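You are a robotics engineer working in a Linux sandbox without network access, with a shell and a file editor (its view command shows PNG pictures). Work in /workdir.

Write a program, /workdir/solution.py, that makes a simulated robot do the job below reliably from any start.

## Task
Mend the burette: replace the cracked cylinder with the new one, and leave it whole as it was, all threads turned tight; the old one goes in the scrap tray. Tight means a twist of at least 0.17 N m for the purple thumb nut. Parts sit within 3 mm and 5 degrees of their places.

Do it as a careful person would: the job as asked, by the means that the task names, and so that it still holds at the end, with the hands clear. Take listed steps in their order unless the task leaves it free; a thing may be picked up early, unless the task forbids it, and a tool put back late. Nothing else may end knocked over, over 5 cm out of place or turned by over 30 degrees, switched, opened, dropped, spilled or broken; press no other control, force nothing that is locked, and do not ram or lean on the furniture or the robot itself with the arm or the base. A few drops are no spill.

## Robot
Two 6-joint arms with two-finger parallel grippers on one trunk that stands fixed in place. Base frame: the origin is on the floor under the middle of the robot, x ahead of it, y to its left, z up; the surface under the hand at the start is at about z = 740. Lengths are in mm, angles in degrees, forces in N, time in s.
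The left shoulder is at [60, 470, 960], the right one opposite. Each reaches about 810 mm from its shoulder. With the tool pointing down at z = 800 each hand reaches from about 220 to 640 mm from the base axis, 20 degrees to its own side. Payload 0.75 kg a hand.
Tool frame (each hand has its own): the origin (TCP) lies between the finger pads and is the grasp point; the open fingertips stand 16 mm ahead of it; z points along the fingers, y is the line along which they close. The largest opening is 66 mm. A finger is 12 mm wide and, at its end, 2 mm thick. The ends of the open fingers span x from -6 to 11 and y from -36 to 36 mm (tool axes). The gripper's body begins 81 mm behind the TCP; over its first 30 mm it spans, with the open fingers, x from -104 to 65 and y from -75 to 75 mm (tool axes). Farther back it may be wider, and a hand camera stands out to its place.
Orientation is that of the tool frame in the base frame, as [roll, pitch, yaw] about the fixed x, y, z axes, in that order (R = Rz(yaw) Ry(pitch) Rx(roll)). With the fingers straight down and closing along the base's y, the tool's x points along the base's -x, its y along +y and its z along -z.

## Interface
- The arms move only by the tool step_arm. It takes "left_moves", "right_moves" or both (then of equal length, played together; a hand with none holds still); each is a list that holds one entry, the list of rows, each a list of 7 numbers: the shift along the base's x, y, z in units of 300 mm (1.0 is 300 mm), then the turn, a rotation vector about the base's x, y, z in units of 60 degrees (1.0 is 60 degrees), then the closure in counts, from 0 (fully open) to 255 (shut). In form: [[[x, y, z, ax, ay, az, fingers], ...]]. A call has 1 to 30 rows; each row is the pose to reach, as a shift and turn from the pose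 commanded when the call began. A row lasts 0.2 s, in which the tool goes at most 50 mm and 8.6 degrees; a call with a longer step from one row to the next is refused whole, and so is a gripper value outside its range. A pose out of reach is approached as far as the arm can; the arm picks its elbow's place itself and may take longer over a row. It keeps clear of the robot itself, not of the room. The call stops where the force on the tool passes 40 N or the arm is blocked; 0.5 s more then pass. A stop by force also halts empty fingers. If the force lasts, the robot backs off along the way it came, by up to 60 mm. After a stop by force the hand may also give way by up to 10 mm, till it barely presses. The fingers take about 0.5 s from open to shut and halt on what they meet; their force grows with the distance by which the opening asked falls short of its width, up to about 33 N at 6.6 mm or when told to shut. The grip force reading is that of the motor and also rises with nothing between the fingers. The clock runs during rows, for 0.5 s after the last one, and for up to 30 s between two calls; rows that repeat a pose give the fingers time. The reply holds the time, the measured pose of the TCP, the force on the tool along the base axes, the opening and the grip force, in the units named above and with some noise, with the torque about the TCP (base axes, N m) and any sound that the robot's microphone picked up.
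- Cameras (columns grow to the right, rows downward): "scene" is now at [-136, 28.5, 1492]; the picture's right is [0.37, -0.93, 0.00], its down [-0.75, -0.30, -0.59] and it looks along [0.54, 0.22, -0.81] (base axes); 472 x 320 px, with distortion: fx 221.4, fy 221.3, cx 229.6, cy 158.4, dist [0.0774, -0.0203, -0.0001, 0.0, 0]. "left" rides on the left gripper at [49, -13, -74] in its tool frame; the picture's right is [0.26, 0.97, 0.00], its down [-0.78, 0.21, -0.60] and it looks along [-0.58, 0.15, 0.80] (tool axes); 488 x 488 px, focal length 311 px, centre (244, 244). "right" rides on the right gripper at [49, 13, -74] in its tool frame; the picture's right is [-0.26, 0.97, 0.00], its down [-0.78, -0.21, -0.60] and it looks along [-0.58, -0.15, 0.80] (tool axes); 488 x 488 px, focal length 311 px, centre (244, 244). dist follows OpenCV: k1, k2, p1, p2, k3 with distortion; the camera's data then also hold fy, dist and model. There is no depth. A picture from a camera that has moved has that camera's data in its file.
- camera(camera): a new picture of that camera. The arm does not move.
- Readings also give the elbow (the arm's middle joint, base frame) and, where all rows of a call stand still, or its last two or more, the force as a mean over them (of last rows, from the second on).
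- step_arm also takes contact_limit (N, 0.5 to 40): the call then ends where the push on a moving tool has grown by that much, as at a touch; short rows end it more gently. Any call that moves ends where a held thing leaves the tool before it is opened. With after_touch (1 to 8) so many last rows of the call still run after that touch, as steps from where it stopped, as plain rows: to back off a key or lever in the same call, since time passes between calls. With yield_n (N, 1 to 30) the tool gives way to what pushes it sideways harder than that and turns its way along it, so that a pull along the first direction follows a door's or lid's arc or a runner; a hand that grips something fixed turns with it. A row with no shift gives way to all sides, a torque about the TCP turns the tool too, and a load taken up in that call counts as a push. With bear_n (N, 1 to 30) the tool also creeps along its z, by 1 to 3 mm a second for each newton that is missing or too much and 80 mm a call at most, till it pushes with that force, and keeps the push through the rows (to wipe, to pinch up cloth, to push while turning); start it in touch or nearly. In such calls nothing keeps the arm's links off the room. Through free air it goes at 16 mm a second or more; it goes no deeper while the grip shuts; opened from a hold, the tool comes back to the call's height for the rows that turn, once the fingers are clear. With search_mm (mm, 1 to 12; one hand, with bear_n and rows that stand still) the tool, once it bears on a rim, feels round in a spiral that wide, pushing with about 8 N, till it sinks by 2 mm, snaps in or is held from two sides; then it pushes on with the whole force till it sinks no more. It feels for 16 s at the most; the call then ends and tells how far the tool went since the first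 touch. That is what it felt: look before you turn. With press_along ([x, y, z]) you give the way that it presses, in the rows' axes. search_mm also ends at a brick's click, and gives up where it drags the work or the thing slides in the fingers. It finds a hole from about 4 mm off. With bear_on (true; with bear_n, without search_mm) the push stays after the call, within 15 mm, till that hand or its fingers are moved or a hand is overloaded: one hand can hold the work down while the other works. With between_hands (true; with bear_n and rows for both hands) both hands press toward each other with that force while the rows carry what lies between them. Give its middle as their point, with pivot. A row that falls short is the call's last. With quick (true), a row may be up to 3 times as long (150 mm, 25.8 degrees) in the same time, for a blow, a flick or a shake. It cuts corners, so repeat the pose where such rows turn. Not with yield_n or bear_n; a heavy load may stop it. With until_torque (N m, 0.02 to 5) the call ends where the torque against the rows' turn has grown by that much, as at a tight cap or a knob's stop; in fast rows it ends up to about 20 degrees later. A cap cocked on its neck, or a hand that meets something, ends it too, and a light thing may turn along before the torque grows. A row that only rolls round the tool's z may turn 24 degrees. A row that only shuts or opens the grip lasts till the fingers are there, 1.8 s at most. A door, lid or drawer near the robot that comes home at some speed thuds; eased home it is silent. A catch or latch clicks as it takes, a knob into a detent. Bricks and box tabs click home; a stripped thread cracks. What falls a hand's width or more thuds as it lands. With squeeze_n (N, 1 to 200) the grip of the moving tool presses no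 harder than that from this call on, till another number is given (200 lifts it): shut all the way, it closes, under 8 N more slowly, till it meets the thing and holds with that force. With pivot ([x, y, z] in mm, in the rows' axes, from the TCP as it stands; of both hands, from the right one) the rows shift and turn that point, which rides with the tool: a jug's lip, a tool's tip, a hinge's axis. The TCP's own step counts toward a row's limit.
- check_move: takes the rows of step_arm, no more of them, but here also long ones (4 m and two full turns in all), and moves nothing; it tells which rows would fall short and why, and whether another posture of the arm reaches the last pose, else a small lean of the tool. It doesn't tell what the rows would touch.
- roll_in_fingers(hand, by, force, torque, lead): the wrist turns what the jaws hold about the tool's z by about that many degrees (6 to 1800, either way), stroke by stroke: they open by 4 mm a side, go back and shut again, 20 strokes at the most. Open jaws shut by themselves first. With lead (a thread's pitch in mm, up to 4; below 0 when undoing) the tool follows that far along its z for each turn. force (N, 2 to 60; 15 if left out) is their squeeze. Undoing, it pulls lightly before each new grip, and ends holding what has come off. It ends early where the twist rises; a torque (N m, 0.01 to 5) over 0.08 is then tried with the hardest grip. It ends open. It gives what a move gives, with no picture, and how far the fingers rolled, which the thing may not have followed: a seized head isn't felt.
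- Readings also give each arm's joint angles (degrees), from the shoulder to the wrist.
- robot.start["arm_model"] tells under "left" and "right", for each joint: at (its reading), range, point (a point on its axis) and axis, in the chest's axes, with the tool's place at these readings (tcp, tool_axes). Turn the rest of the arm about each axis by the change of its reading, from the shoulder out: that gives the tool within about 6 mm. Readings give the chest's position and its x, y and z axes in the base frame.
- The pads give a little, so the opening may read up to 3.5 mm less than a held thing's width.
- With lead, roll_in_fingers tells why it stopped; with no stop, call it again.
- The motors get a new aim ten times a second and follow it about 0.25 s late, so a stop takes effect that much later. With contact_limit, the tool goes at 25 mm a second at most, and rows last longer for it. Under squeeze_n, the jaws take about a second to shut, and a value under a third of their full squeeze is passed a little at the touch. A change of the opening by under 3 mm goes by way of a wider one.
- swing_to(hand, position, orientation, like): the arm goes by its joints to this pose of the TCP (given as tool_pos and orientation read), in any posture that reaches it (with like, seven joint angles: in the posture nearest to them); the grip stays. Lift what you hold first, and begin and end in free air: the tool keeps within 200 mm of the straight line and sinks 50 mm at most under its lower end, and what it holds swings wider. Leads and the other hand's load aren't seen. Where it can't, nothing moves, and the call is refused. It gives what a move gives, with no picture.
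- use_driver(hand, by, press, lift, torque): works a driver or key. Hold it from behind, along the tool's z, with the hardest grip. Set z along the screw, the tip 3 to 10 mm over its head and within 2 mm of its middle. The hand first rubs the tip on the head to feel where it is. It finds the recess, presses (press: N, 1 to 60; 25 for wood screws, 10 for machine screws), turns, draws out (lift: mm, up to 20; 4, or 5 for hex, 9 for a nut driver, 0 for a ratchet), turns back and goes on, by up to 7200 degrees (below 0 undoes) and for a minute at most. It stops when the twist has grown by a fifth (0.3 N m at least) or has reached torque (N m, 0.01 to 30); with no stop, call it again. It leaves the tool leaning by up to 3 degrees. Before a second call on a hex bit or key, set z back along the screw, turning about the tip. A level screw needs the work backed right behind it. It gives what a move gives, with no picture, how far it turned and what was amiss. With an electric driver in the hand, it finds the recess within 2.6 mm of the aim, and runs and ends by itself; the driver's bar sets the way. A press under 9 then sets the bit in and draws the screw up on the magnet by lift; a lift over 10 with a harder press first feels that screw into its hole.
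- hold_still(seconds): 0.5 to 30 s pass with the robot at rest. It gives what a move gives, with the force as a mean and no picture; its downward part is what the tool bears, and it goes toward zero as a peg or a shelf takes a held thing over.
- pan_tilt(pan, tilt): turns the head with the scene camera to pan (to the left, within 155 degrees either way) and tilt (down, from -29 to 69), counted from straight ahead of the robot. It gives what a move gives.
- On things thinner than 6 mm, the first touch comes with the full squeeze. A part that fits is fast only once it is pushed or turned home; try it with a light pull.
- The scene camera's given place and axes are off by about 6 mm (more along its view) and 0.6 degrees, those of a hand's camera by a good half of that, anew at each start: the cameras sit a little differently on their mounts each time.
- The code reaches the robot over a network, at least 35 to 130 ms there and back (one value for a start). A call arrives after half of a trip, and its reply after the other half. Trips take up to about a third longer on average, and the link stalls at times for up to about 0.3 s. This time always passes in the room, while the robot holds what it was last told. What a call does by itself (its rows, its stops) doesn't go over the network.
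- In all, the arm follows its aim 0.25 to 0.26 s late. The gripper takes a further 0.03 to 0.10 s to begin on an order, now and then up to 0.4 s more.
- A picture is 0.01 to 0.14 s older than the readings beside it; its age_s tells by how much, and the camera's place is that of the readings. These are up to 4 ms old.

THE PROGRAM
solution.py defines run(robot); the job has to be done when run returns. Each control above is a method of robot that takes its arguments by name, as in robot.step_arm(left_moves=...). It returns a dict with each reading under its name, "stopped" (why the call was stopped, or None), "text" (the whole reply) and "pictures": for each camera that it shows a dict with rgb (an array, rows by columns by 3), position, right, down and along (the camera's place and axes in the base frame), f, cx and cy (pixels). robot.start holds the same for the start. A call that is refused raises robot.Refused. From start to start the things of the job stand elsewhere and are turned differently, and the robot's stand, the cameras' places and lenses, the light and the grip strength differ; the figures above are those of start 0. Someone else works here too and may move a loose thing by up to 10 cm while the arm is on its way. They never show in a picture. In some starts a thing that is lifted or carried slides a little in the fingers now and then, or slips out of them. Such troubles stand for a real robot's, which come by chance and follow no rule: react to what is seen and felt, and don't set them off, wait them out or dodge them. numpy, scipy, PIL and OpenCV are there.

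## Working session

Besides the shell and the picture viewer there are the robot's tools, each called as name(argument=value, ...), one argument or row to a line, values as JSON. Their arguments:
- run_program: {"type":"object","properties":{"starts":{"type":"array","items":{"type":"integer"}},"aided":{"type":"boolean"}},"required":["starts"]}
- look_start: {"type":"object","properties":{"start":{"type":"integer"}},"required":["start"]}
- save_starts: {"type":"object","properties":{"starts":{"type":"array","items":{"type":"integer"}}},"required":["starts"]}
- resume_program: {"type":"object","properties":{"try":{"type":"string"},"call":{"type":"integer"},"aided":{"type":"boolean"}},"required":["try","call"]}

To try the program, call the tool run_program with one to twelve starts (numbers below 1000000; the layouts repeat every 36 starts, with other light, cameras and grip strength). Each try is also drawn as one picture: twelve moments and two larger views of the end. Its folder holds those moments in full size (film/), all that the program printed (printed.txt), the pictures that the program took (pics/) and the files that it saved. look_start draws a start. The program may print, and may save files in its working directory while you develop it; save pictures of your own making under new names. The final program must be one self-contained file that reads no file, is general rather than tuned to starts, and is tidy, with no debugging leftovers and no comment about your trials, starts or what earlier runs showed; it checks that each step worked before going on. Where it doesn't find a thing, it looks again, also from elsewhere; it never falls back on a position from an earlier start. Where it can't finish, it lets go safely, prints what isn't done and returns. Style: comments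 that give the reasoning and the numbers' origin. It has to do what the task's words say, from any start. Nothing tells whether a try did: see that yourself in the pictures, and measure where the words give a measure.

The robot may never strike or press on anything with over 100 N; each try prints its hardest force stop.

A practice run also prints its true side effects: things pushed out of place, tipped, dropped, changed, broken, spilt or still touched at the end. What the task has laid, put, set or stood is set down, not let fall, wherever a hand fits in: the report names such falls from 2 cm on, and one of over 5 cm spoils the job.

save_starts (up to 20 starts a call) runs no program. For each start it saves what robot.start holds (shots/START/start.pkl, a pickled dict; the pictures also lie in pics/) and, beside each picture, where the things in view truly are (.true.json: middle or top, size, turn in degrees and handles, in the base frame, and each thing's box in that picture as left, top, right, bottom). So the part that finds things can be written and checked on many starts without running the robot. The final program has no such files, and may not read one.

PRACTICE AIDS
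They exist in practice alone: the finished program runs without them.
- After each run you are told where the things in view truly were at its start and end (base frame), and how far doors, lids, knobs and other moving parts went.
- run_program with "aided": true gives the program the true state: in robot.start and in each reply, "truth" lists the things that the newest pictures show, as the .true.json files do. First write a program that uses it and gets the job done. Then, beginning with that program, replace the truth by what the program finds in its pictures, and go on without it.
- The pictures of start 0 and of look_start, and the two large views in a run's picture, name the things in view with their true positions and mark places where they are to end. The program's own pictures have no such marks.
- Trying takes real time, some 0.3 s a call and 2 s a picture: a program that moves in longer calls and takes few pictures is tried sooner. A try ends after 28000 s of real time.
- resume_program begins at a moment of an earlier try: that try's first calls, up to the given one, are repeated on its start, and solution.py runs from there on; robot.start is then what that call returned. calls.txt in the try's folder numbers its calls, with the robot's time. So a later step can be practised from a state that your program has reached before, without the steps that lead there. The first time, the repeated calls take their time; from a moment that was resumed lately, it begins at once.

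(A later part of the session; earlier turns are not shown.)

View /workdir/dev/scenes0.png

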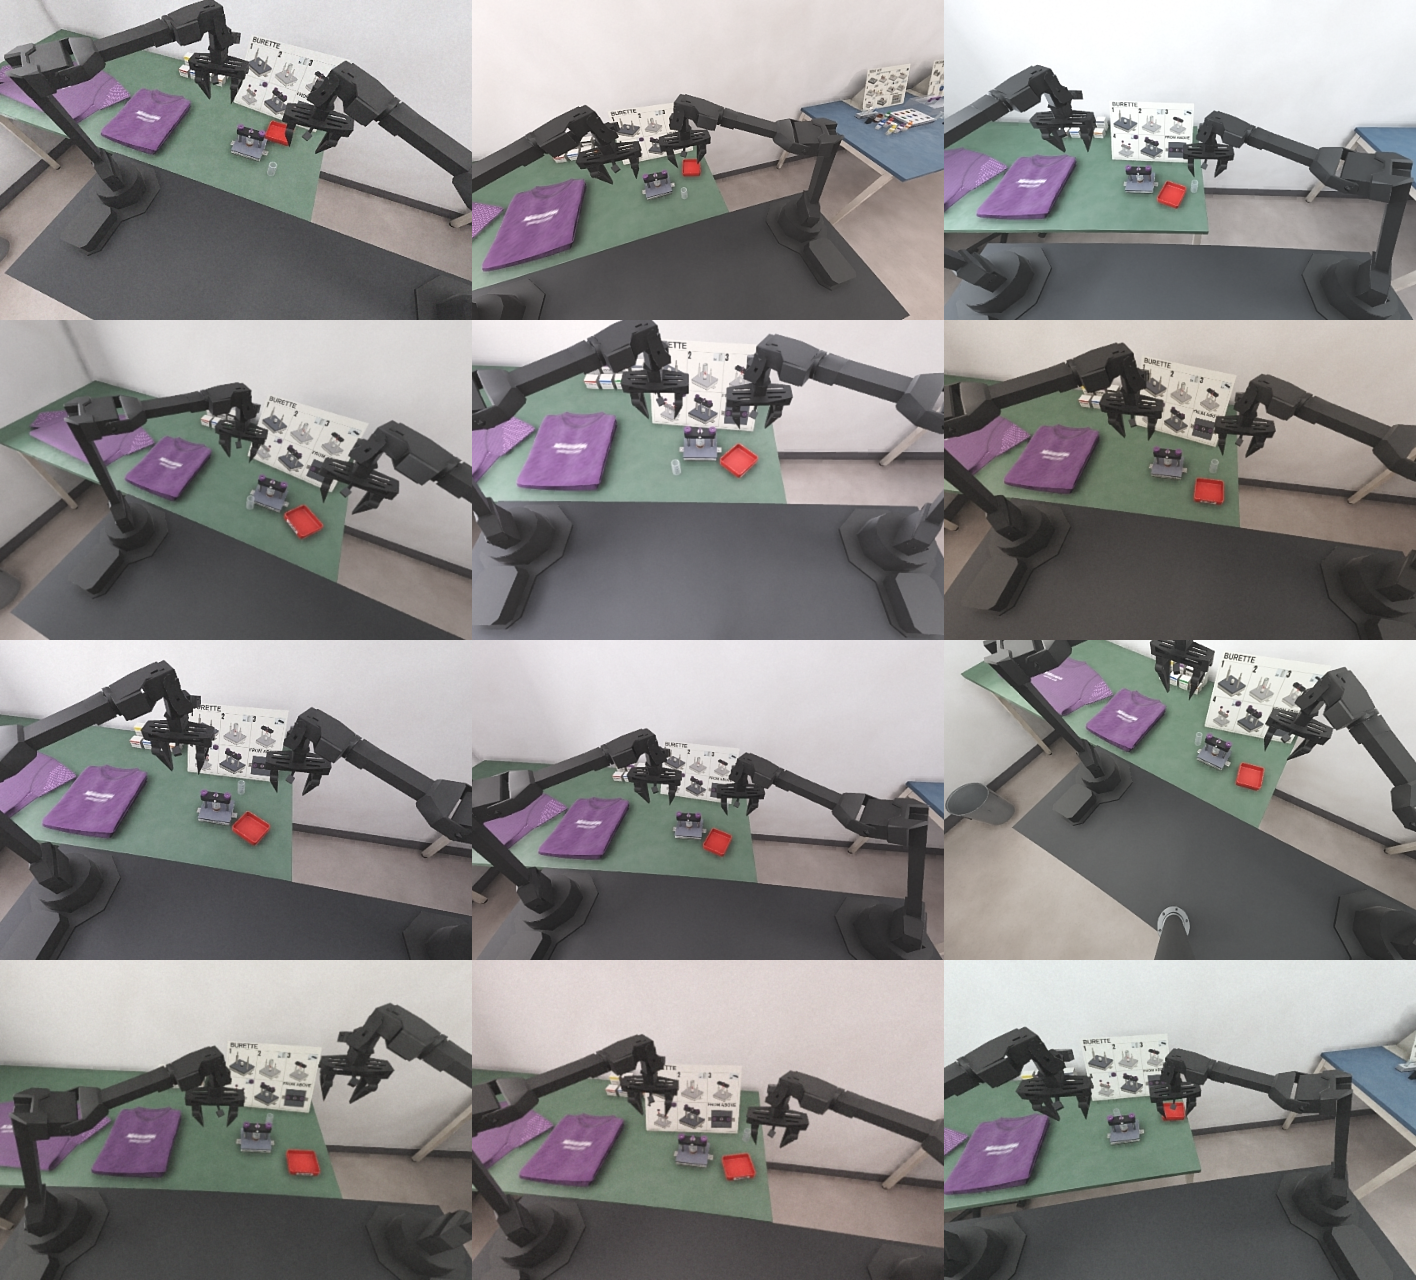

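```bash
cd /workdir; cat > dev/base.py <<'E'
import numpy as np, pickle, cv2
from scipy.spatial.transform import Rotation as Rot
np.set_printoptions(precision=2, suppress=True, linewidth=200)
DOWN = np.diag([-1.0, 1.0, -1.0])
def Rz(a): return Rot.from_euler('z', a, degrees=True).as_matrix()
def Ry(a): return Rot.from_euler('y', a, degrees=True).as_matrix()
def Rx(a): return Rot.from_euler('x', a, degrees=True).as_matrix()
class Log:
    def __init__(s, robot):
        s.r = robot; s.log = [('start', {}, robot.start)]; s.last = dict(robot.start); s.start = robot.start; s.Refused = robot.Refused
    def __getattr__(s, n):
        f = getattr(s.r, n)
        def g(**k):
            o = f(**k); s.log.append((n, k, o)); s.last.update(o); return o
        return g
    def save(s):
        pickle.dump(s.log, open('log.pkl', 'wb'))
class Arm:
    def __init__(s, r, side):
        s.r = r; s.side = side; s.p, s.R = s.read(); s.g = 0
    def read(s):
        l = s.r.last
        return np.array(l[s.side + '_tool_pos'], float), Rot.from_euler('xyz', l[s.side + '_orientation'], degrees=True).as_matrix()
    def move(s, p=None, R=None, g=None, v=40, w=8, hold=0, **k):
        p = s.p if p is None else np.array(p, float); R = s.R if R is None else R
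        if g is not None: s.g = g
        d = p - s.p; rv = Rot.from_matrix(R @ s.R.T).as_rotvec(degrees=True)
        n = int(max(1, np.ceil(np.linalg.norm(d) / v), np.ceil(np.linalg.norm(rv) / w)))
        if n + hold > 30:
            s.move(s.p + d / 2, Rot.from_rotvec(rv / 2, degrees=True).as_matrix() @ s.R, v=v, w=w, **k)
            return s.move(p, R, v=v, w=w, hold=hold, **k)
        rows = [[*map(float, d * min(i, n) / n / 300), *map(float, rv * min(i, n) / n / 60), s.g] for i in range(1, n + 1 + hold)]
        o = s.r.step_arm(**{s.side + '_moves': [rows]}, **k)
        s.p, s.R = p, R
        q, Q = s.read()
        print(len(s.r.log) - 1, s.side, 't', o['time'], 'cmd', p, 'err', q - p, Rot.from_matrix(Q @ R.T).as_rotvec(degrees=True), 'F', o[s.side + '_wrist_force'], 'T', o[s.side + '_ft_torque'], 'gap', o[s.side + '_finger_gap'], o[s.side + '_grasp_force'], 'J', o[s.side + '_joint angles'], o['stopped'])
        return o
E
cat > dev/e1.py <<'E'
def run(robot):
    r = Log(robot)
    try:
        L = Arm(r, 'left'); Rr = Arm(r, 'right')
        o = Rr.move([300, -250, 1040])
        print(o['text']); print(o.keys(), o['pictures'].keys())
        r.camera(camera='scene')
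        o = L.move([400, 150, 950]); o = r.camera(camera='left'); print(o['text']); print(o.keys())
        L.move([430, 170, 900]); r.camera(camera='left')
        L.move([450, 214, 890]); r.camera(camera='left')
        L.move([360, 170, 900]); r.camera(camera='left')
        L.move([360, 160, 800], Ry(-20) @ DOWN); r.camera(camera='left')
        L.move([380, 160, 800], Ry(-40) @ DOWN); r.camera(camera='left')
        r.camera(camera='scene')
        L.move([380, 160, 950], Ry(-40) @ DOWN)
        L.move([560, 200, 930], Ry(-40) @ DOWN); r.camera(camera='left')
        L.move([560, 100, 930], Ry(-40) @ DOWN); r.camera(camera='left')
        L.move([610, 100, 900], Ry(-30) @ DOWN); r.camera(camera='left')
        L.move([610, 200, 900], Ry(-30) @ DOWN); r.camera(camera='left')
        r.camera(camera='scene')
        L.move([400, 200, 1000], DOWN)
    finally:
        r.save()
E
cat dev/base.py dev/e1.py > solution.py
```

```text
(no output)
```

run_program(
  starts=[0],
  aided=true,
)

```text
start 0: the program ran to its end; ended at 19 s after 26 calls; force stops 0; side effects: none; picture: runs/004_start0/film.png
truly, at the start (base frame, mm): new cylinder middle [361.0, 49.0, 770.0], turned -40.0 degrees; valve head middle [450.0, 170.0, 841.0], turned -90.0 degrees; purple thumb nut middle [450.0, 214.0, 850.0], turned -90.0 degrees; purple thumb nut middle [450.0, 126.0, 850.0], turned -90.0 degrees; cracked cylinder middle [450.0, 170.0, 798.0], turned -90.0 degrees; scrap top [570.0, 68.0, 744.0], turned 89.0 degrees; scrap tray middle [570.0, 68.0, 754.0], turned 89.0 degrees
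truly, at the end (base frame, mm): new cylinder middle [361.0, 49.0, 770.0], turned -40.0 degrees; valve head middle [450.0, 170.0, 841.0], turned -90.0 degrees; purple thumb nut middle [450.0, 214.0, 850.0], turned -90.0 degrees; purple thumb nut middle [450.0, 126.0, 850.0], turned -90.0 degrees; cracked cylinder middle [450.0, 170.0, 798.0], turned -90.0 degrees; scrap top [570.0, 68.0, 744.0], turned 89.0 degrees; scrap tray middle [570.0, 68.0, 754.0], turned 89.0 degrees; burette leaflet middle [767.0, 116.0, 873.0], turned -98.0 degrees
tion', 'right_wrist_force', 'right_ft_torque', 'right_finger_gap', 'right_grasp_force', 'right_joint angles', 'right_elbow', "right joints allow a turn about the tool's z of", 'chest position', 'chest axes', 'head pan, tilt', 'truth', 'pictures']) dict_keys([])
3 left t 3.6 cmd [400. 150. 950.] err [-3.8  5.9 -1.4] [ 0.1  0.1 -0. ] F [-9.9, 9.2, -1.7] T [0.18, 0.2, -0.04] gap 66.0 0.1 J [43.0, 22.6, 0.0, 80.1, 0.0, 78.1, 42.9] None
taken
dict_keys(['stopped', 'text', 'taken', 'truth', 'pictures'])
5 left t 4.7 cmd [430. 170. 900.] err [-2.7  0.1  3.8] [-0.5 -0.6  0. ] F [1.6, -1.9, 4.6] T [0.14, 0.19, 0.0] gap 66.0 0.0 J [39.2, 27.1, 0.0, 81.6, 0.0, 71.2, 39.0] None
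7 left t 5.9 cmd [450. 214. 890.] err [-3.8  0.8 -4.5] [ 0.2  0.4 -0. ] F [9.2, -6.2, 0.8] T [0.19, 0.21, 0.02] gap 66.0 0.1 J [33.4, 27.1, 0.0, 85.4, 0.0, 68.7, 33.2] None
9 left t 7.2 cmd [360. 170. 900.] err [ -0.6   3.3 -11.1] [ 0.9   0.8  -0.01] F [10.8, -10.6, -1.7] T [0.21, 0.14, 0.01] gap 66.0 0.0 J [44.7, 20.1, 0.0, 96.2, 0.0, 65.6, 44.6] None
11 left t 8.6 cmd [360. 160. 800.] err [-1.9  2.3  5.9] [-0.66 -0.3   0.46] F [3.2, -1.6, 4.4] T [0.11, 0.08, 0.09] gap 66.0 0.0 J [53.2, 23.8, 0.0, 112.7, -29.1, 34.2, 76.7] None
13 left t 10.0 cmd [380. 160. 800.] err [0.  0.7 5.5] [-0.69 -0.1  -0.08] F [2.6, -2.4, 3.3] T [-0.19, 0.12, -0.07] gap 66.0 0.1 J [58.0, 26.5, 0.0, 117.8, -73.1, 34.4, 120.7] None
16 left t 11.6 cmd [380. 160. 950.] err [ -2.    5.6 -15. ] [ 1.63  0.57 -0.56] F [0.0, 0.4, -7.6] T [-0.13, -0.03, -0.15] gap 66.0 0.2 J [58.1, 9.2, 0.0, 112.5, -48.3, 47.2, 87.4] None
17 left t 13.2 cmd [560. 200. 930.] err [-6.8  2.4 -2.5] [ 0.31  0.1  -0.34] F [-10.9, 8.2, -0.5] T [0.22, 0.13, 0.13] gap 66.0 0.1 J [36.3, 24.9, 0.0, 90.0, -38.3, 37.7, 61.0] None
19 left t 14.6 cmd [560. 100. 930.] err [-4.2  3.9 -3.1] [ 0.23 -0.1  -0.51] F [-11.7, 12.1, -0.2] T [-0.05, -0.15, -0.15] gap 66.0 0.0 J [44.9, 37.5, 0.0, 68.4, -36.5, 49.5, 62.4] None
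21 left t 15.8 cmd [610. 100. 900.] err [-4.1  0.  -1.5] [ 0.17 -0.3  -0.4 ] F [-18.4, 15.2, -1.8] T [-0.05, -0.09, -0.05] gap 66.0 0.1 J [39.7, 54.6, 0.0, 38.0, -20.8, 64.7, 44.4] None
23 left t 17.1 cmd [610. 200. 900.] err [ -2.5   1.3 -24.8] [ 1.15  1.89 -0.27] F [17.2, -10.8, -2.8] T [0.15, 0.16, 0.07] gap 66.0 0.0 J [31.0, 41.6, 0.0, 66.6, -19.7, 49.4, 40.2] None
26 left t 19.2 cmd [ 400.  200. 1000.] err [  3.3   0.1 -11.4] [0.9 0.5 0.1] F [13.0, -9.7, 0.8] T [-0.08, -0.22, -0.01] gap 66.0 0.0 J [38.3, 16.7, 0.0, 81.4, -0.4, 82.9, 38.4] None
```

```bash
cd /workdir; ls -R runs/004_start0; head -c 3000 runs/004_start0/printed.txt; cat runs/004_start0/calls.txt | cut -c1-200 | head
cat > dev/mont.py <<'E'
import sys
from PIL import Image, ImageDraw
out, cols, *fs = sys.argv[1:]
cols=int(cols)
ims=[Image.open(f).convert('RGB') for f in fs]
w=max(i.width for i in ims); h=max(i.height for i in ims)
M=Image.new('RGB',(w*cols,h*((len(ims)+cols-1)//cols)))
for k,(i,f) in enumerate(zip(ims,fs)):
    ImageDraw.Draw(i).text((3,3),f.replace('runs/','').replace('pics/',''),fill=(255,255,0))
    M.paste(i,(w*(k%cols),h*(k//cols)))
M.save(out)
E
python3 dev/mont.py dev/m.png 3 runs/004_start0/pics/*left.png
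```

```text
runs/004_start0:
calls.txt
film
film.png
log.pkl
pics
printed.txt
solution.py

runs/004_start0/film:
00_0s.png
01_2s.png
02_2s.png
03_7s.png
04_7s.png
05_10s.png
06_10s.png
07_16s.png
08_16s.png
09_17s.png
10_17s.png
11_19s.png

runs/004_start0/pics:
000_left.json
000_left.png
000_right.json
000_right.png
000_scene.json
000_scene.png
002_scene.json
002_scene.png
004_left.json
004_left.png
006_left.json
006_left.png
008_left.json
008_left.png
011_left.json
011_left.png
013_left.json
013_left.png
015_left.json
015_left.png
016_scene.json
016_scene.png
019_left.json
019_left.png
021_left.json
021_left.png
024_left.json
024_left.png
026_left.json
026_left.png
027_scene.json
027_scene.png
1 right t 1.8 cmd [ 300. -250. 1040.] err [0.4 1.8 3. ] [0.1 0.5 0.1] F [7.1, 7.4, 5.0] T [-0.25, 0.1, 0.01] gap 66.0 0.2 J [42.6, -5.2, 0.0, 99.3, 0.1, 87.1, 42.5] None
time: 1.8
left_tool_pos: [337.5, 247.1, 1082.9]
left_orientation: [179.6, -0.5, 179.9]
left_wrist_force: [-0.7, 0.4, -0.3]
left_ft_torque: [0.1, 0.06, -0.01]
left_finger_gap: 66.0
left_grasp_force: 0.0
left_joint angles: [38.7, -0.1, 0.0, 85.8, 0.0, 95.0, 38.6]
left_elbow: [105.9, 433.0, 1259.9]
right_tool_pos: [300.4, -248.2, 1043.0]
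right_orientation: [-179.3, -0.9, -179.9]
right_wrist_force: [7.1, 7.4, 5.0]
right_ft_torque: [-0.25, 0.1, 0.01]
right_finger_gap: 66.0
right_grasp_force: 0.2
right_joint angles: [42.6, -5.2, 0.0, 99.3, 0.1, 87.1, 42.5]
right_elbow: [84.1, -447.8, 1264.1]
right joints allow a turn about the tool's z of: [130.0, -210.0]
chest position: [-0.1, -0.1, 959.8]
chest axes: [[1.0, 0.0, 0.0], [0.0, 1.0, 0.0], [0.0, 0.0, 1.0]]
head pan, tilt: [21.8, 54.1]
dict_keys(['stopped', 'text', 'time', 'left_tool_pos', 'left_orientation', 'left_wrist_force', 'left_ft_torque', 'left_finger_gap', 'left_grasp_force', 'left_joint angles', 'left_elbow', 'right_tool_pos', 'right_orientation', 'right_wrist_force', 'right_ft_torque', 'right_finger_gap', 'right_grasp_force', 'right_joint angles', 'right_elbow', "right joints allow a turn about the tool's z of", 'chest position', 'chest axes', 'head pan, tilt', 'truth', 'pictures']) dict_keys([])
3 left t 3.6 cmd [400. 150. 950.] err [-3.8  5.9 -1.4] [ 0.1  0.1 -0. ] F [-9.9, 9.2, -1.7] T [0.18, 0.2, -0.04] gap 66.0 0.1 J [43.0, 22.6, 0.0, 80.1, 0.0, 78.1, 42.9] None
taken
dict_keys(['stopped', 'text', 'taken', 'truth', 'pictures'])
5 left t 4.7 cmd [430. 170. 900.] err [-2.7  0.1  3.8] [-0.5 -0.6  0. ] F [1.6, -1.9, 4.6] T [0.14, 0.19, 0.0] gap 66.0 0.0 J [39.2, 27.1, 0.0, 81.6, 0.0, 71.2, 39.0] None
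7 left t 5.9 cmd [450. 214. 890.] err [-3.8  0.8 -4.5] [ 0.2  0.4 -0. ] F [9.2, -6.2, 0.8] T [0.19, 0.21, 0.02] gap 66.0 0.1 J [33.4, 27.1, 0.0, 85.4, 0.0, 68.7, 33.2] None
9 left t 7.2 cmd [360. 170. 900.] err [ -0.6   3.3 -11.1] [ 0.9   0.8  -0.01] F [10.8, -10.6, -1.7] T [0.21, 0.14, 0.01] gap 66.0 0.0 J [44.7, 20.1, 0.0, 96.2, 0.0, 65.6, 44.6] None
11 left t 8.6 cmd [360. 160. 800.] err [-1.9  2.3  5.9] [-0.66 -0.3   0.46] F [3.2, -1.6, 4.4] T [0.11, 0.08, 0.09] gap 66.0 0.0 J [53.2, 23.8, 0.0, 112.7, -29.1, 34.2, 76.7] None
13 left t 10.0 cmd [380. 160. 800.] err [0.  0.7 5.5] [-0.69 -0.1  -0.08] F [2.6, -2.4, 3.3] T [-0.19, 0.12, -0.07] gap 66.0 0.1 J [58.0, 26.5, 0.0, 117.8, -73.1, 34.4, 120.7] None
16 left t 11.6 cmd [380. 160. 950.] err [ -2.    5.6 -15. ] [ 1.63  0.57 -0.56] F [0.0, 0.4, -7.6] T [-0.13, -0.03, -0.15] gap 66.0 0.2 J [58.1, 9.2, 0.0, 112.5, -48.3, 47.2, 87.4] None
17 left t 13.2 cmd [560. 200. 930.] err [-6.8  2.4 -2.5] [ 0.31  0.1  -0.34] F [-10.9, 8.2, -0.5] T [0.22, 0.13, 0.13] gap 66.0 0.1 J [36.3, 24.9, 0.0, 90.0, -38.3, 37.7, 61.0] None
19 left t 14.6 cmd [560. 100. 930.] err [-4.2  3.9 -3.1] [ 0.23 -1 1.8 s step_arm
2 1.9 s camera
3 3.6 s step_arm
4 3.7 s camera
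5 4.7 s step_arm
6 4.8 s camera
7 5.9 s step_arm
8 6.0 s camera
9 7.2 s step_arm
10 7.3 s camera
```

View /workdir/dev/m.png

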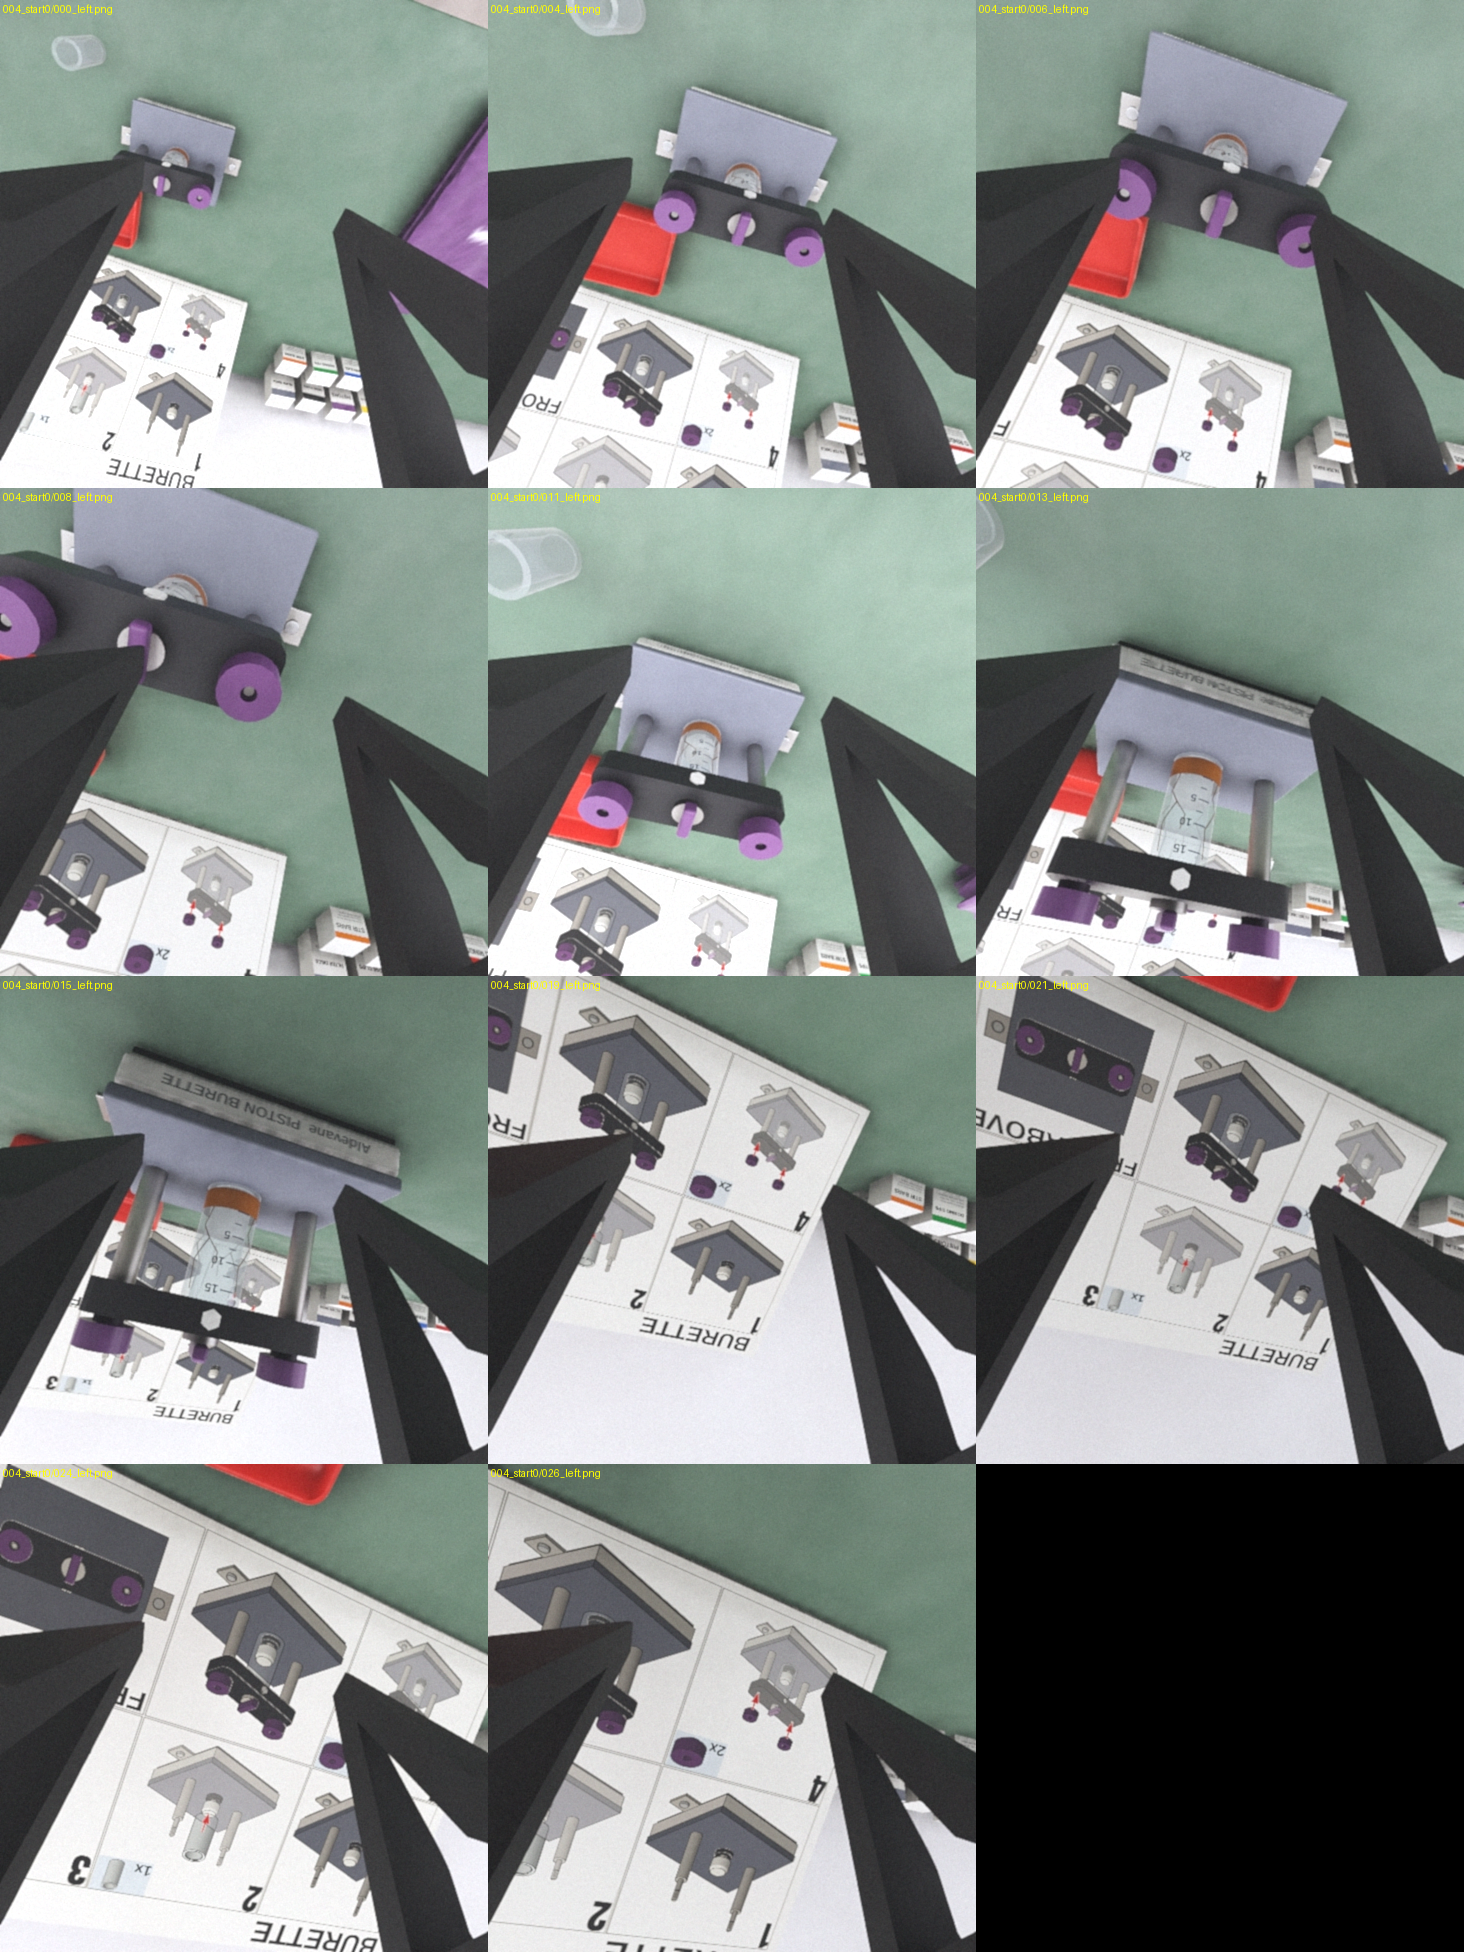

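View /workdir/runs/004_start0/film.png

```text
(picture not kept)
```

```bash
cd /workdir; cat > dev/crop.py <<'E'
import sys
from PIL import Image, ImageDraw
# crop.py out cols scale file:x0,y0,x1,y1 ...
out, cols, sc, *fs = sys.argv[1:]
cols=int(cols); sc=float(sc); ims=[]
for f in fs:
    f,b=f.split(':'); b=[int(x) for x in b.split(',')]
    i=Image.open(f).convert('RGB').crop(b); i=i.resize((int(i.width*sc),int(i.height*sc)),Image.BICUBIC)
    d=ImageDraw.Draw(i)
    for x in range((b[0]//20+1)*20,b[2],20): d.line([((x-b[0]+.5)*sc,0),((x-b[0]+.5)*sc,6)],fill='yellow'); d.text(((x-b[0])*sc+3,5),str(x),fill='yellow')
    for y in range((b[1]//20+1)*20,b[3],20): d.line([(0,(y-b[1]+.5)*sc),(6,(y-b[1]+.5)*sc)],fill='yellow'); d.text((7,(y-b[1])*sc-3),str(y),fill='yellow')
    ims.append(i)
w=max(i.width for i in ims); h=max(i.height for i in ims)
M=Image.new('RGB',(w*cols,h*((len(ims)+cols-1)//cols)))
for k,i in enumerate(ims): M.paste(i,(w*(k%cols),h*(k//cols)))
M.save(out)
E
P=runs/004_start0/pics; python3 dev/crop.py dev/m.png 2 3 $P/013_left.png:50,220,330,480 $P/026_left.png:130,150,380,480 $P/008_left.png:60,60,330,260 $P/024_left.png:90,100,360,440
```

```text
(no output)
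```

View /workdir/dev/m.png

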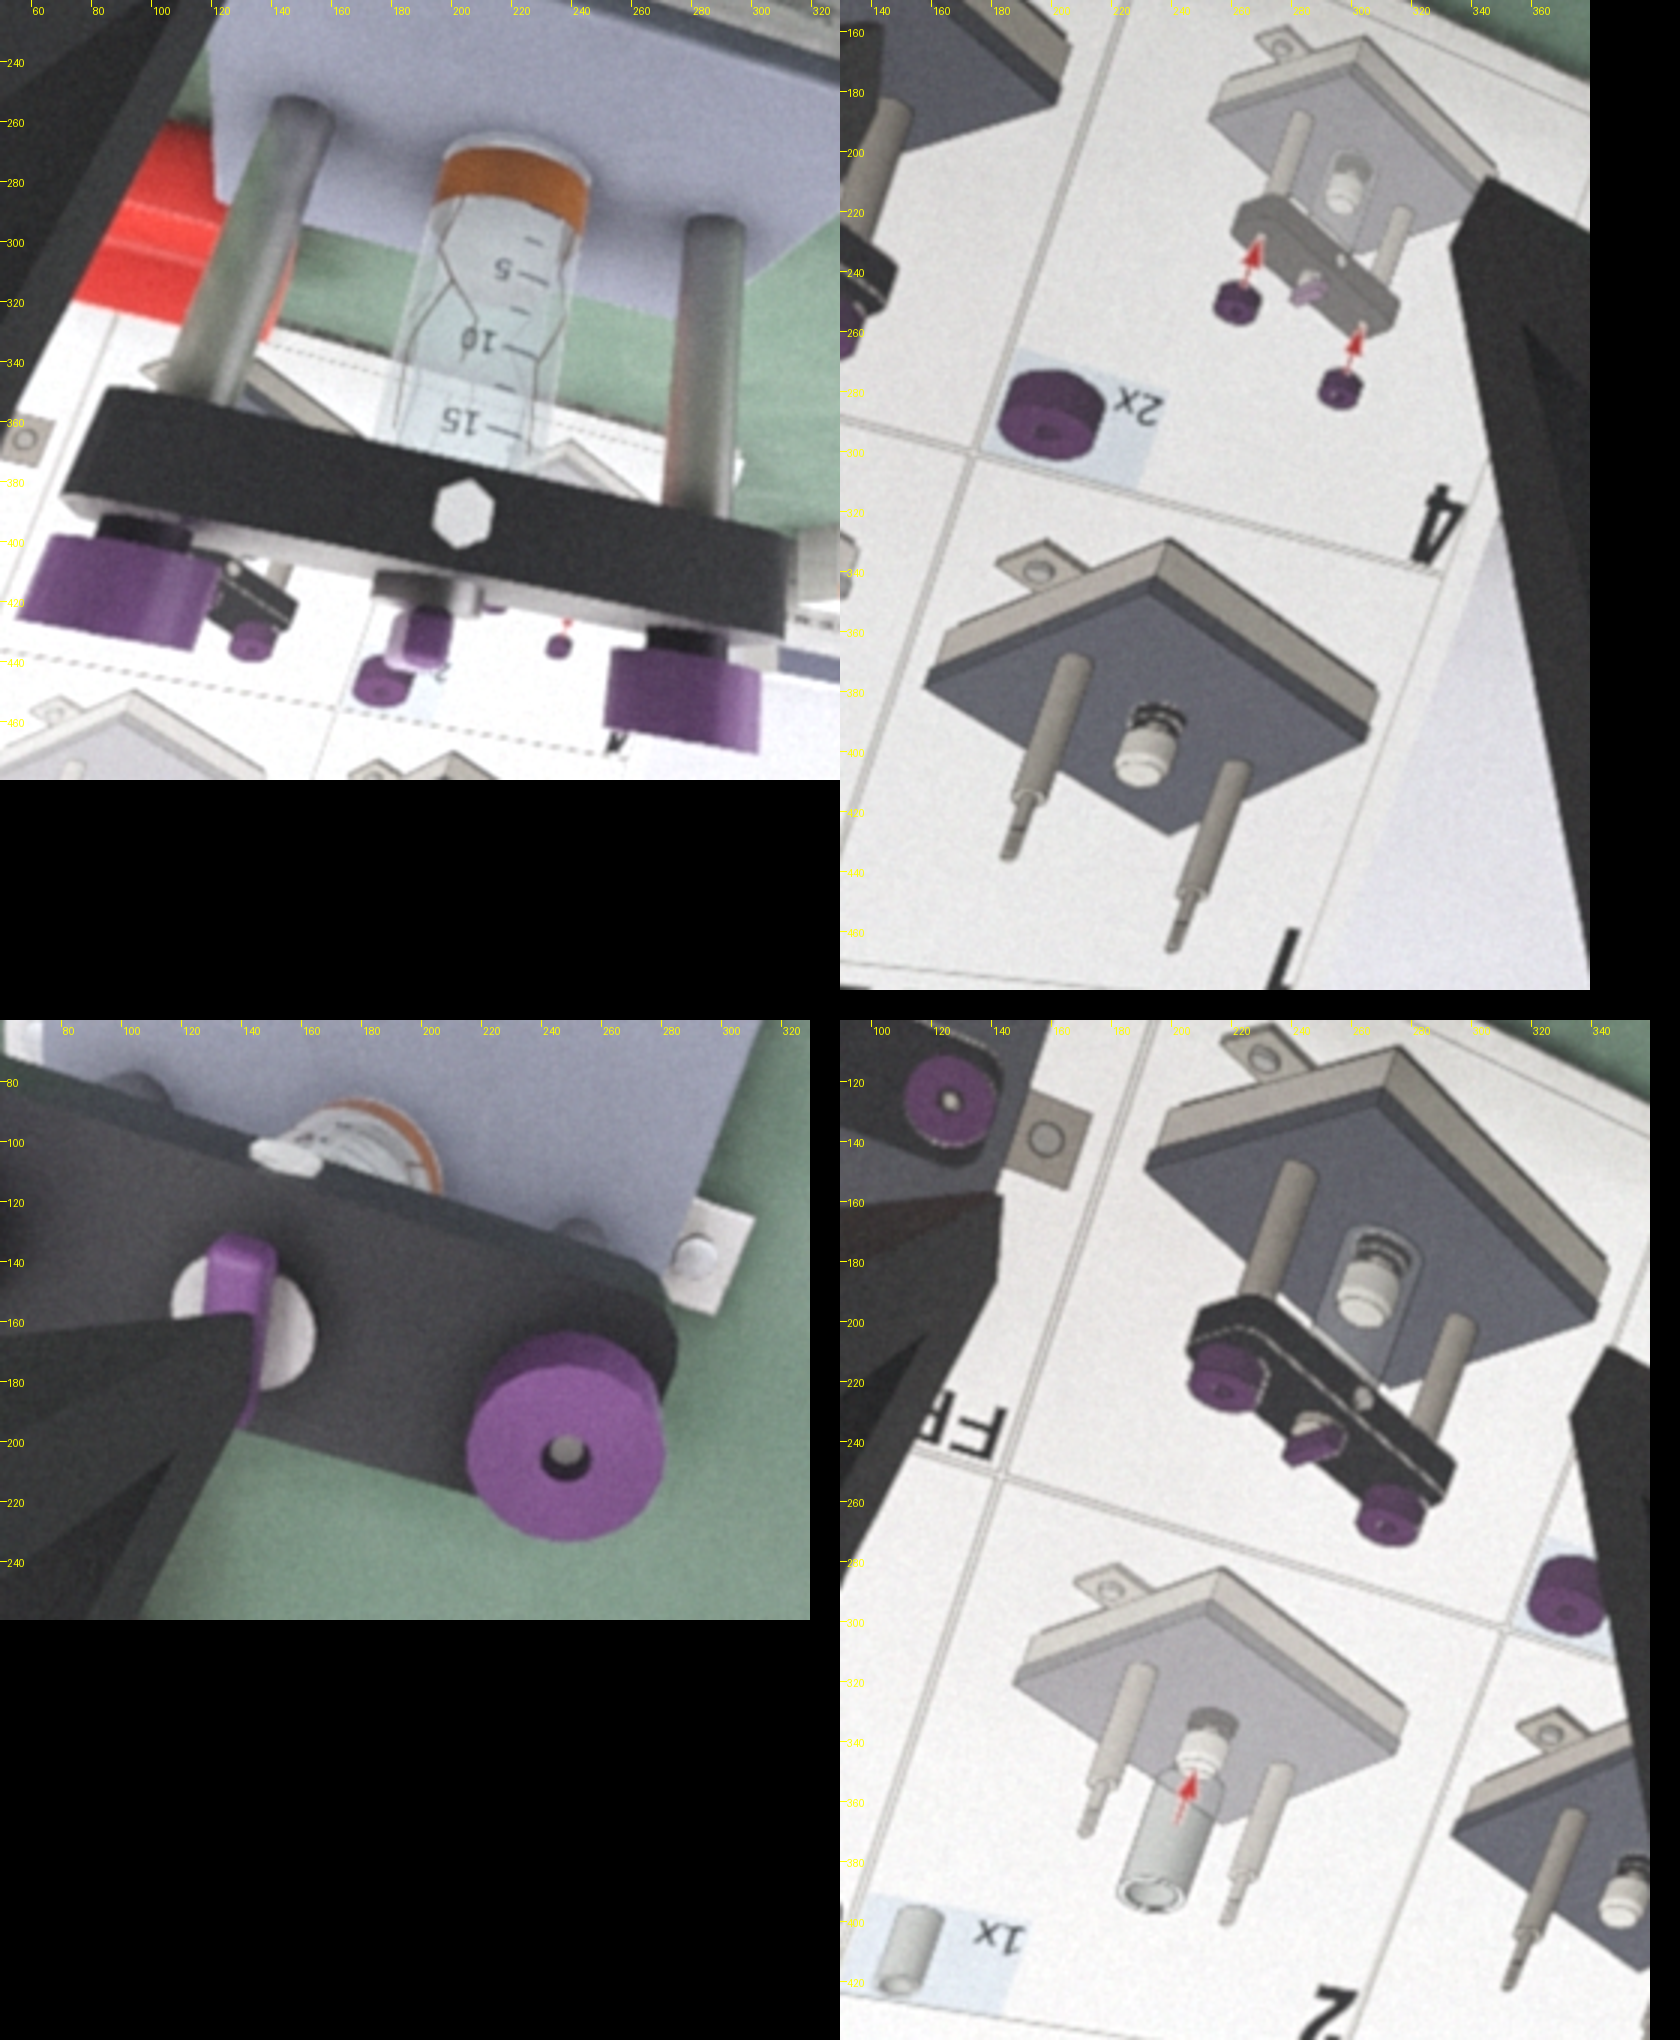

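```bash
cd /workdir; cat > dev/ba0.py <<'E'
import pickle,numpy as np
from scipy.optimize import least_squares
from scipy.spatial.transform import Rotation as Rot
np.set_printoptions(precision=2, suppress=True, linewidth=200)
log=pickle.load(open('runs/004_start0/log.pkl','rb'))
P=[o['pictures']['left'] for n,k,o in log if 'left' in o['pictures']]
print([o['truth'] for n,k,o in log if 'left' in o['pictures']][1])
obs=[dict(A=(134,99),B=(235,127),N1=(199.5,197.5),T1=(241,161),T2=(237,176),T3=(122,126),T4=(121,141)),
dict(A=(200,91),B=(349,139),N1=(316,252),N2=(186.5,215),T3=(171,129),T4=(167,153),T1=(341,182),HX=(263,194)),
dict(A=(175,32),B=(371,102),N1=(327,246),N2=(148,194),T3=(145,92),T4=(142,123),T1=(356,162),HX=(256,167)),
dict(B=(319,46),N1=(248,205),T1=(311,125),T2=(298,158),N2=(4,134),HX=(155,104)),
dict(A=(147,155),B=(316,209),N1=(273,358),N2=(114,325),HX=(210,290)),
dict(HX=(204,391),D=(121,284),C=(286,326),A=(144,176),N1=(275,460),N2=(93,425))]
def pts(m):
    xn,xf,w,tx,tw,ty=m
    return dict(A=(xn,-w,768),B=(xn,w,768),C=(xf,w,768),D=(xf,-w,768),N1=(0,44,858),N2=(0,-44,858),HX=(-18,0,835.5),T1=(tx-tw,ty,742),T2=(tx+tw,ty,742),T3=(tx-tw,-ty,742),T4=(tx+tw,-ty,742))
def res(x):
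    p=pts(x[:6]); r=[]
    for i,o in enumerate(obs):
        c=P[i]; d=x[6+6*i:12+6*i]
        R=Rot.from_rotvec(d[3:],degrees=True).as_matrix()@np.array([c['right'],c['down'],c['along']]).T
        for k,uv in o.items():
            q=R.T@(np.array(p[k])+[450,170,0]-c['position']-d[:3])
            r+=list(q[:2]/q[2]*c['f']+243.5-uv)
        r+=list(d/50)
    return r
s=least_squares(res,np.r_[-50,30,60,0,10,80,np.zeros(36)])
print(s.x[:6],np.std(s.fun)); print(s.x[6:].reshape(-1,6))
E
python3 dev/ba0.py
```

```text
[{'name': 'new cylinder', 'centre': [361.0, 49.0, 770.0], 'size': [30.0, 30.0, 60.0], 'yaw': -40.0, 'tilt': 0, 'foot_top_z': [740.0, 800.0]}, {'name': 'valve head', 'centre': [450.0, 170.0, 841.0], 'size': [112.0, 36.0, 27.0], 'yaw': -90.0, 'tilt': 0, 'foot_top_z': [828.0, 855.0]}, {'name': 'purple thumb nut', 'centre': [450.0, 214.0, 850.0], 'size': [25.0, 25.0, 15.0], 'yaw': -90.0, 'tilt': 0, 'foot_top_z': [843.0, 858.0]}, {'name': 'purple thumb nut', 'centre': [450.0, 126.0, 850.0], 'size': [25.0, 25.0, 15.0], 'yaw': -90.0, 'tilt': 0, 'foot_top_z': [843.0, 858.0]}, {'name': 'cracked cylinder', 'centre': [450.0, 170.0, 798.0], 'size': [30.0, 30.0, 60.0], 'yaw': -90.0, 'tilt': 0, 'foot_top_z': [768.0, 828.0]}, {'name': 'scrap', 'top': [570.0, 68.0, 744.0], 'size': [104.0, 94.0], 'yaw': 89.0}, {'name': 'scrap tray', 'centre': [570.0, 68.0, 754.0], 'size': [110.0, 100.0, 28.0], 'yaw': 89.0, 'tilt': 0, 'foot_top_z': [740.0, 768.0]}, {'name': 'burette leaflet', 'centre': [767.0, 116.0, 873.0], 'size': [420.0, 193.0, 265.0], 'yaw': -98.0, 'tilt': 0, 'foot_top_z': [740.0, 1005.0]}]
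[-60.86  39.93  62.56  -6.82  11.34  82.99] 1.425874510046065
[[ 17.79  -1.77  16.3   -3.33   4.2    1.15]
 [  8.99  -2.86  11.51  -3.33   4.43   2.16]
 [  6.28  -2.38   9.79  -3.27   4.05   2.37]
 [  4.15  -2.42   7.53  -2.98   3.17   2.82]
 [  6.9   -6.4   13.81  -2.95   4.62   3.62]
 [ -5.25 -18.32  14.7   -4.04   4.15   7.12]]
```

```bash
cd /workdir; cat > dev/kin.py <<'E'
SH = {'left': np.array([60., 470, 960]), 'right': np.array([60., -470, 960])}
SG = {'left': -1, 'right': 1}
UP = np.array([59.55, 0, 300.]); FORE = 300.; HAND = 199.7
def fk(side, q):
    s = SG[side]; R = Rz(s * q[0]); R3 = R @ Ry(q[1] + q[2])
    R6 = R3 @ Rz(s * q[3]) @ Ry(q[4]) @ Rz(s * q[5])
    return SH[side] + R @ Ry(q[1]) @ UP + R3[:, 2] * FORE + R6[:, 2] * HAND, R6
def ik(side, p, R):
    s = SG[side]; w = p - R[:, 2] * HAND - SH[side]
    a = np.linalg.norm(UP); d = min(np.linalg.norm(w), a + FORE - 1e-6); off = np.degrees(np.arctan2(UP[0], UP[2]))
    yaw = np.degrees(np.arctan2(w[1], w[0]))
    bend = np.degrees(np.arccos((d * d - a * a - FORE ** 2) / (2 * a * FORE)))
    q2 = np.degrees(np.arctan2(np.hypot(w[0], w[1]), w[2]) - np.arccos((d * d + a * a - FORE ** 2) / (2 * a * d))) - off
    q3 = bend + off
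    M = (Rz(yaw) @ Ry(q2 + q3)).T @ R
    e = Rot.from_matrix(M).as_euler('ZYZ', degrees=True)
    return np.array([s * yaw, q2, q3, s * e[0], e[1], s * e[2]])
E
cat > dev/e2.py <<'E'
def run(robot):
    r = Log(robot)
    try:
        L = Arm(r, 'left'); Rr = Arm(r, 'right')
        o = Rr.move([300, -300, 1040])
        c = np.array([450, 170, 0.])
        for yaw in (0, 45, 90, 0, -45, -90, -135, -180):
            for dx, z in ((-50, 960), (-40, 890)):
                L.move(c + Rz(yaw) @ [dx, 0, z], Rz(yaw) @ DOWN, hold=2); r.camera(camera='left')
        L.move([450, 126, 950], DOWN, hold=2)
        q0 = ik('left', L.p, L.R)
        print('ramp')
        for j, amp in ((0, 1.2), (1, 1.2), (2, 2.4), (3, 2.4), (4, 2.4), (5, 2.4)):
            for k in [*range(1, 7), *range(5, -7, -1), *range(-5, 1)]:
                q = q0.copy(); q[j] += amp * k / 6
                L.move(*fk('left', q))
        r.hold_still(seconds=3)
        r.hold_still(seconds=3)
    finally:
        r.save()
E
cat dev/base.py dev/kin.py dev/e2.py > solution.py
```

```text
(no output)
```

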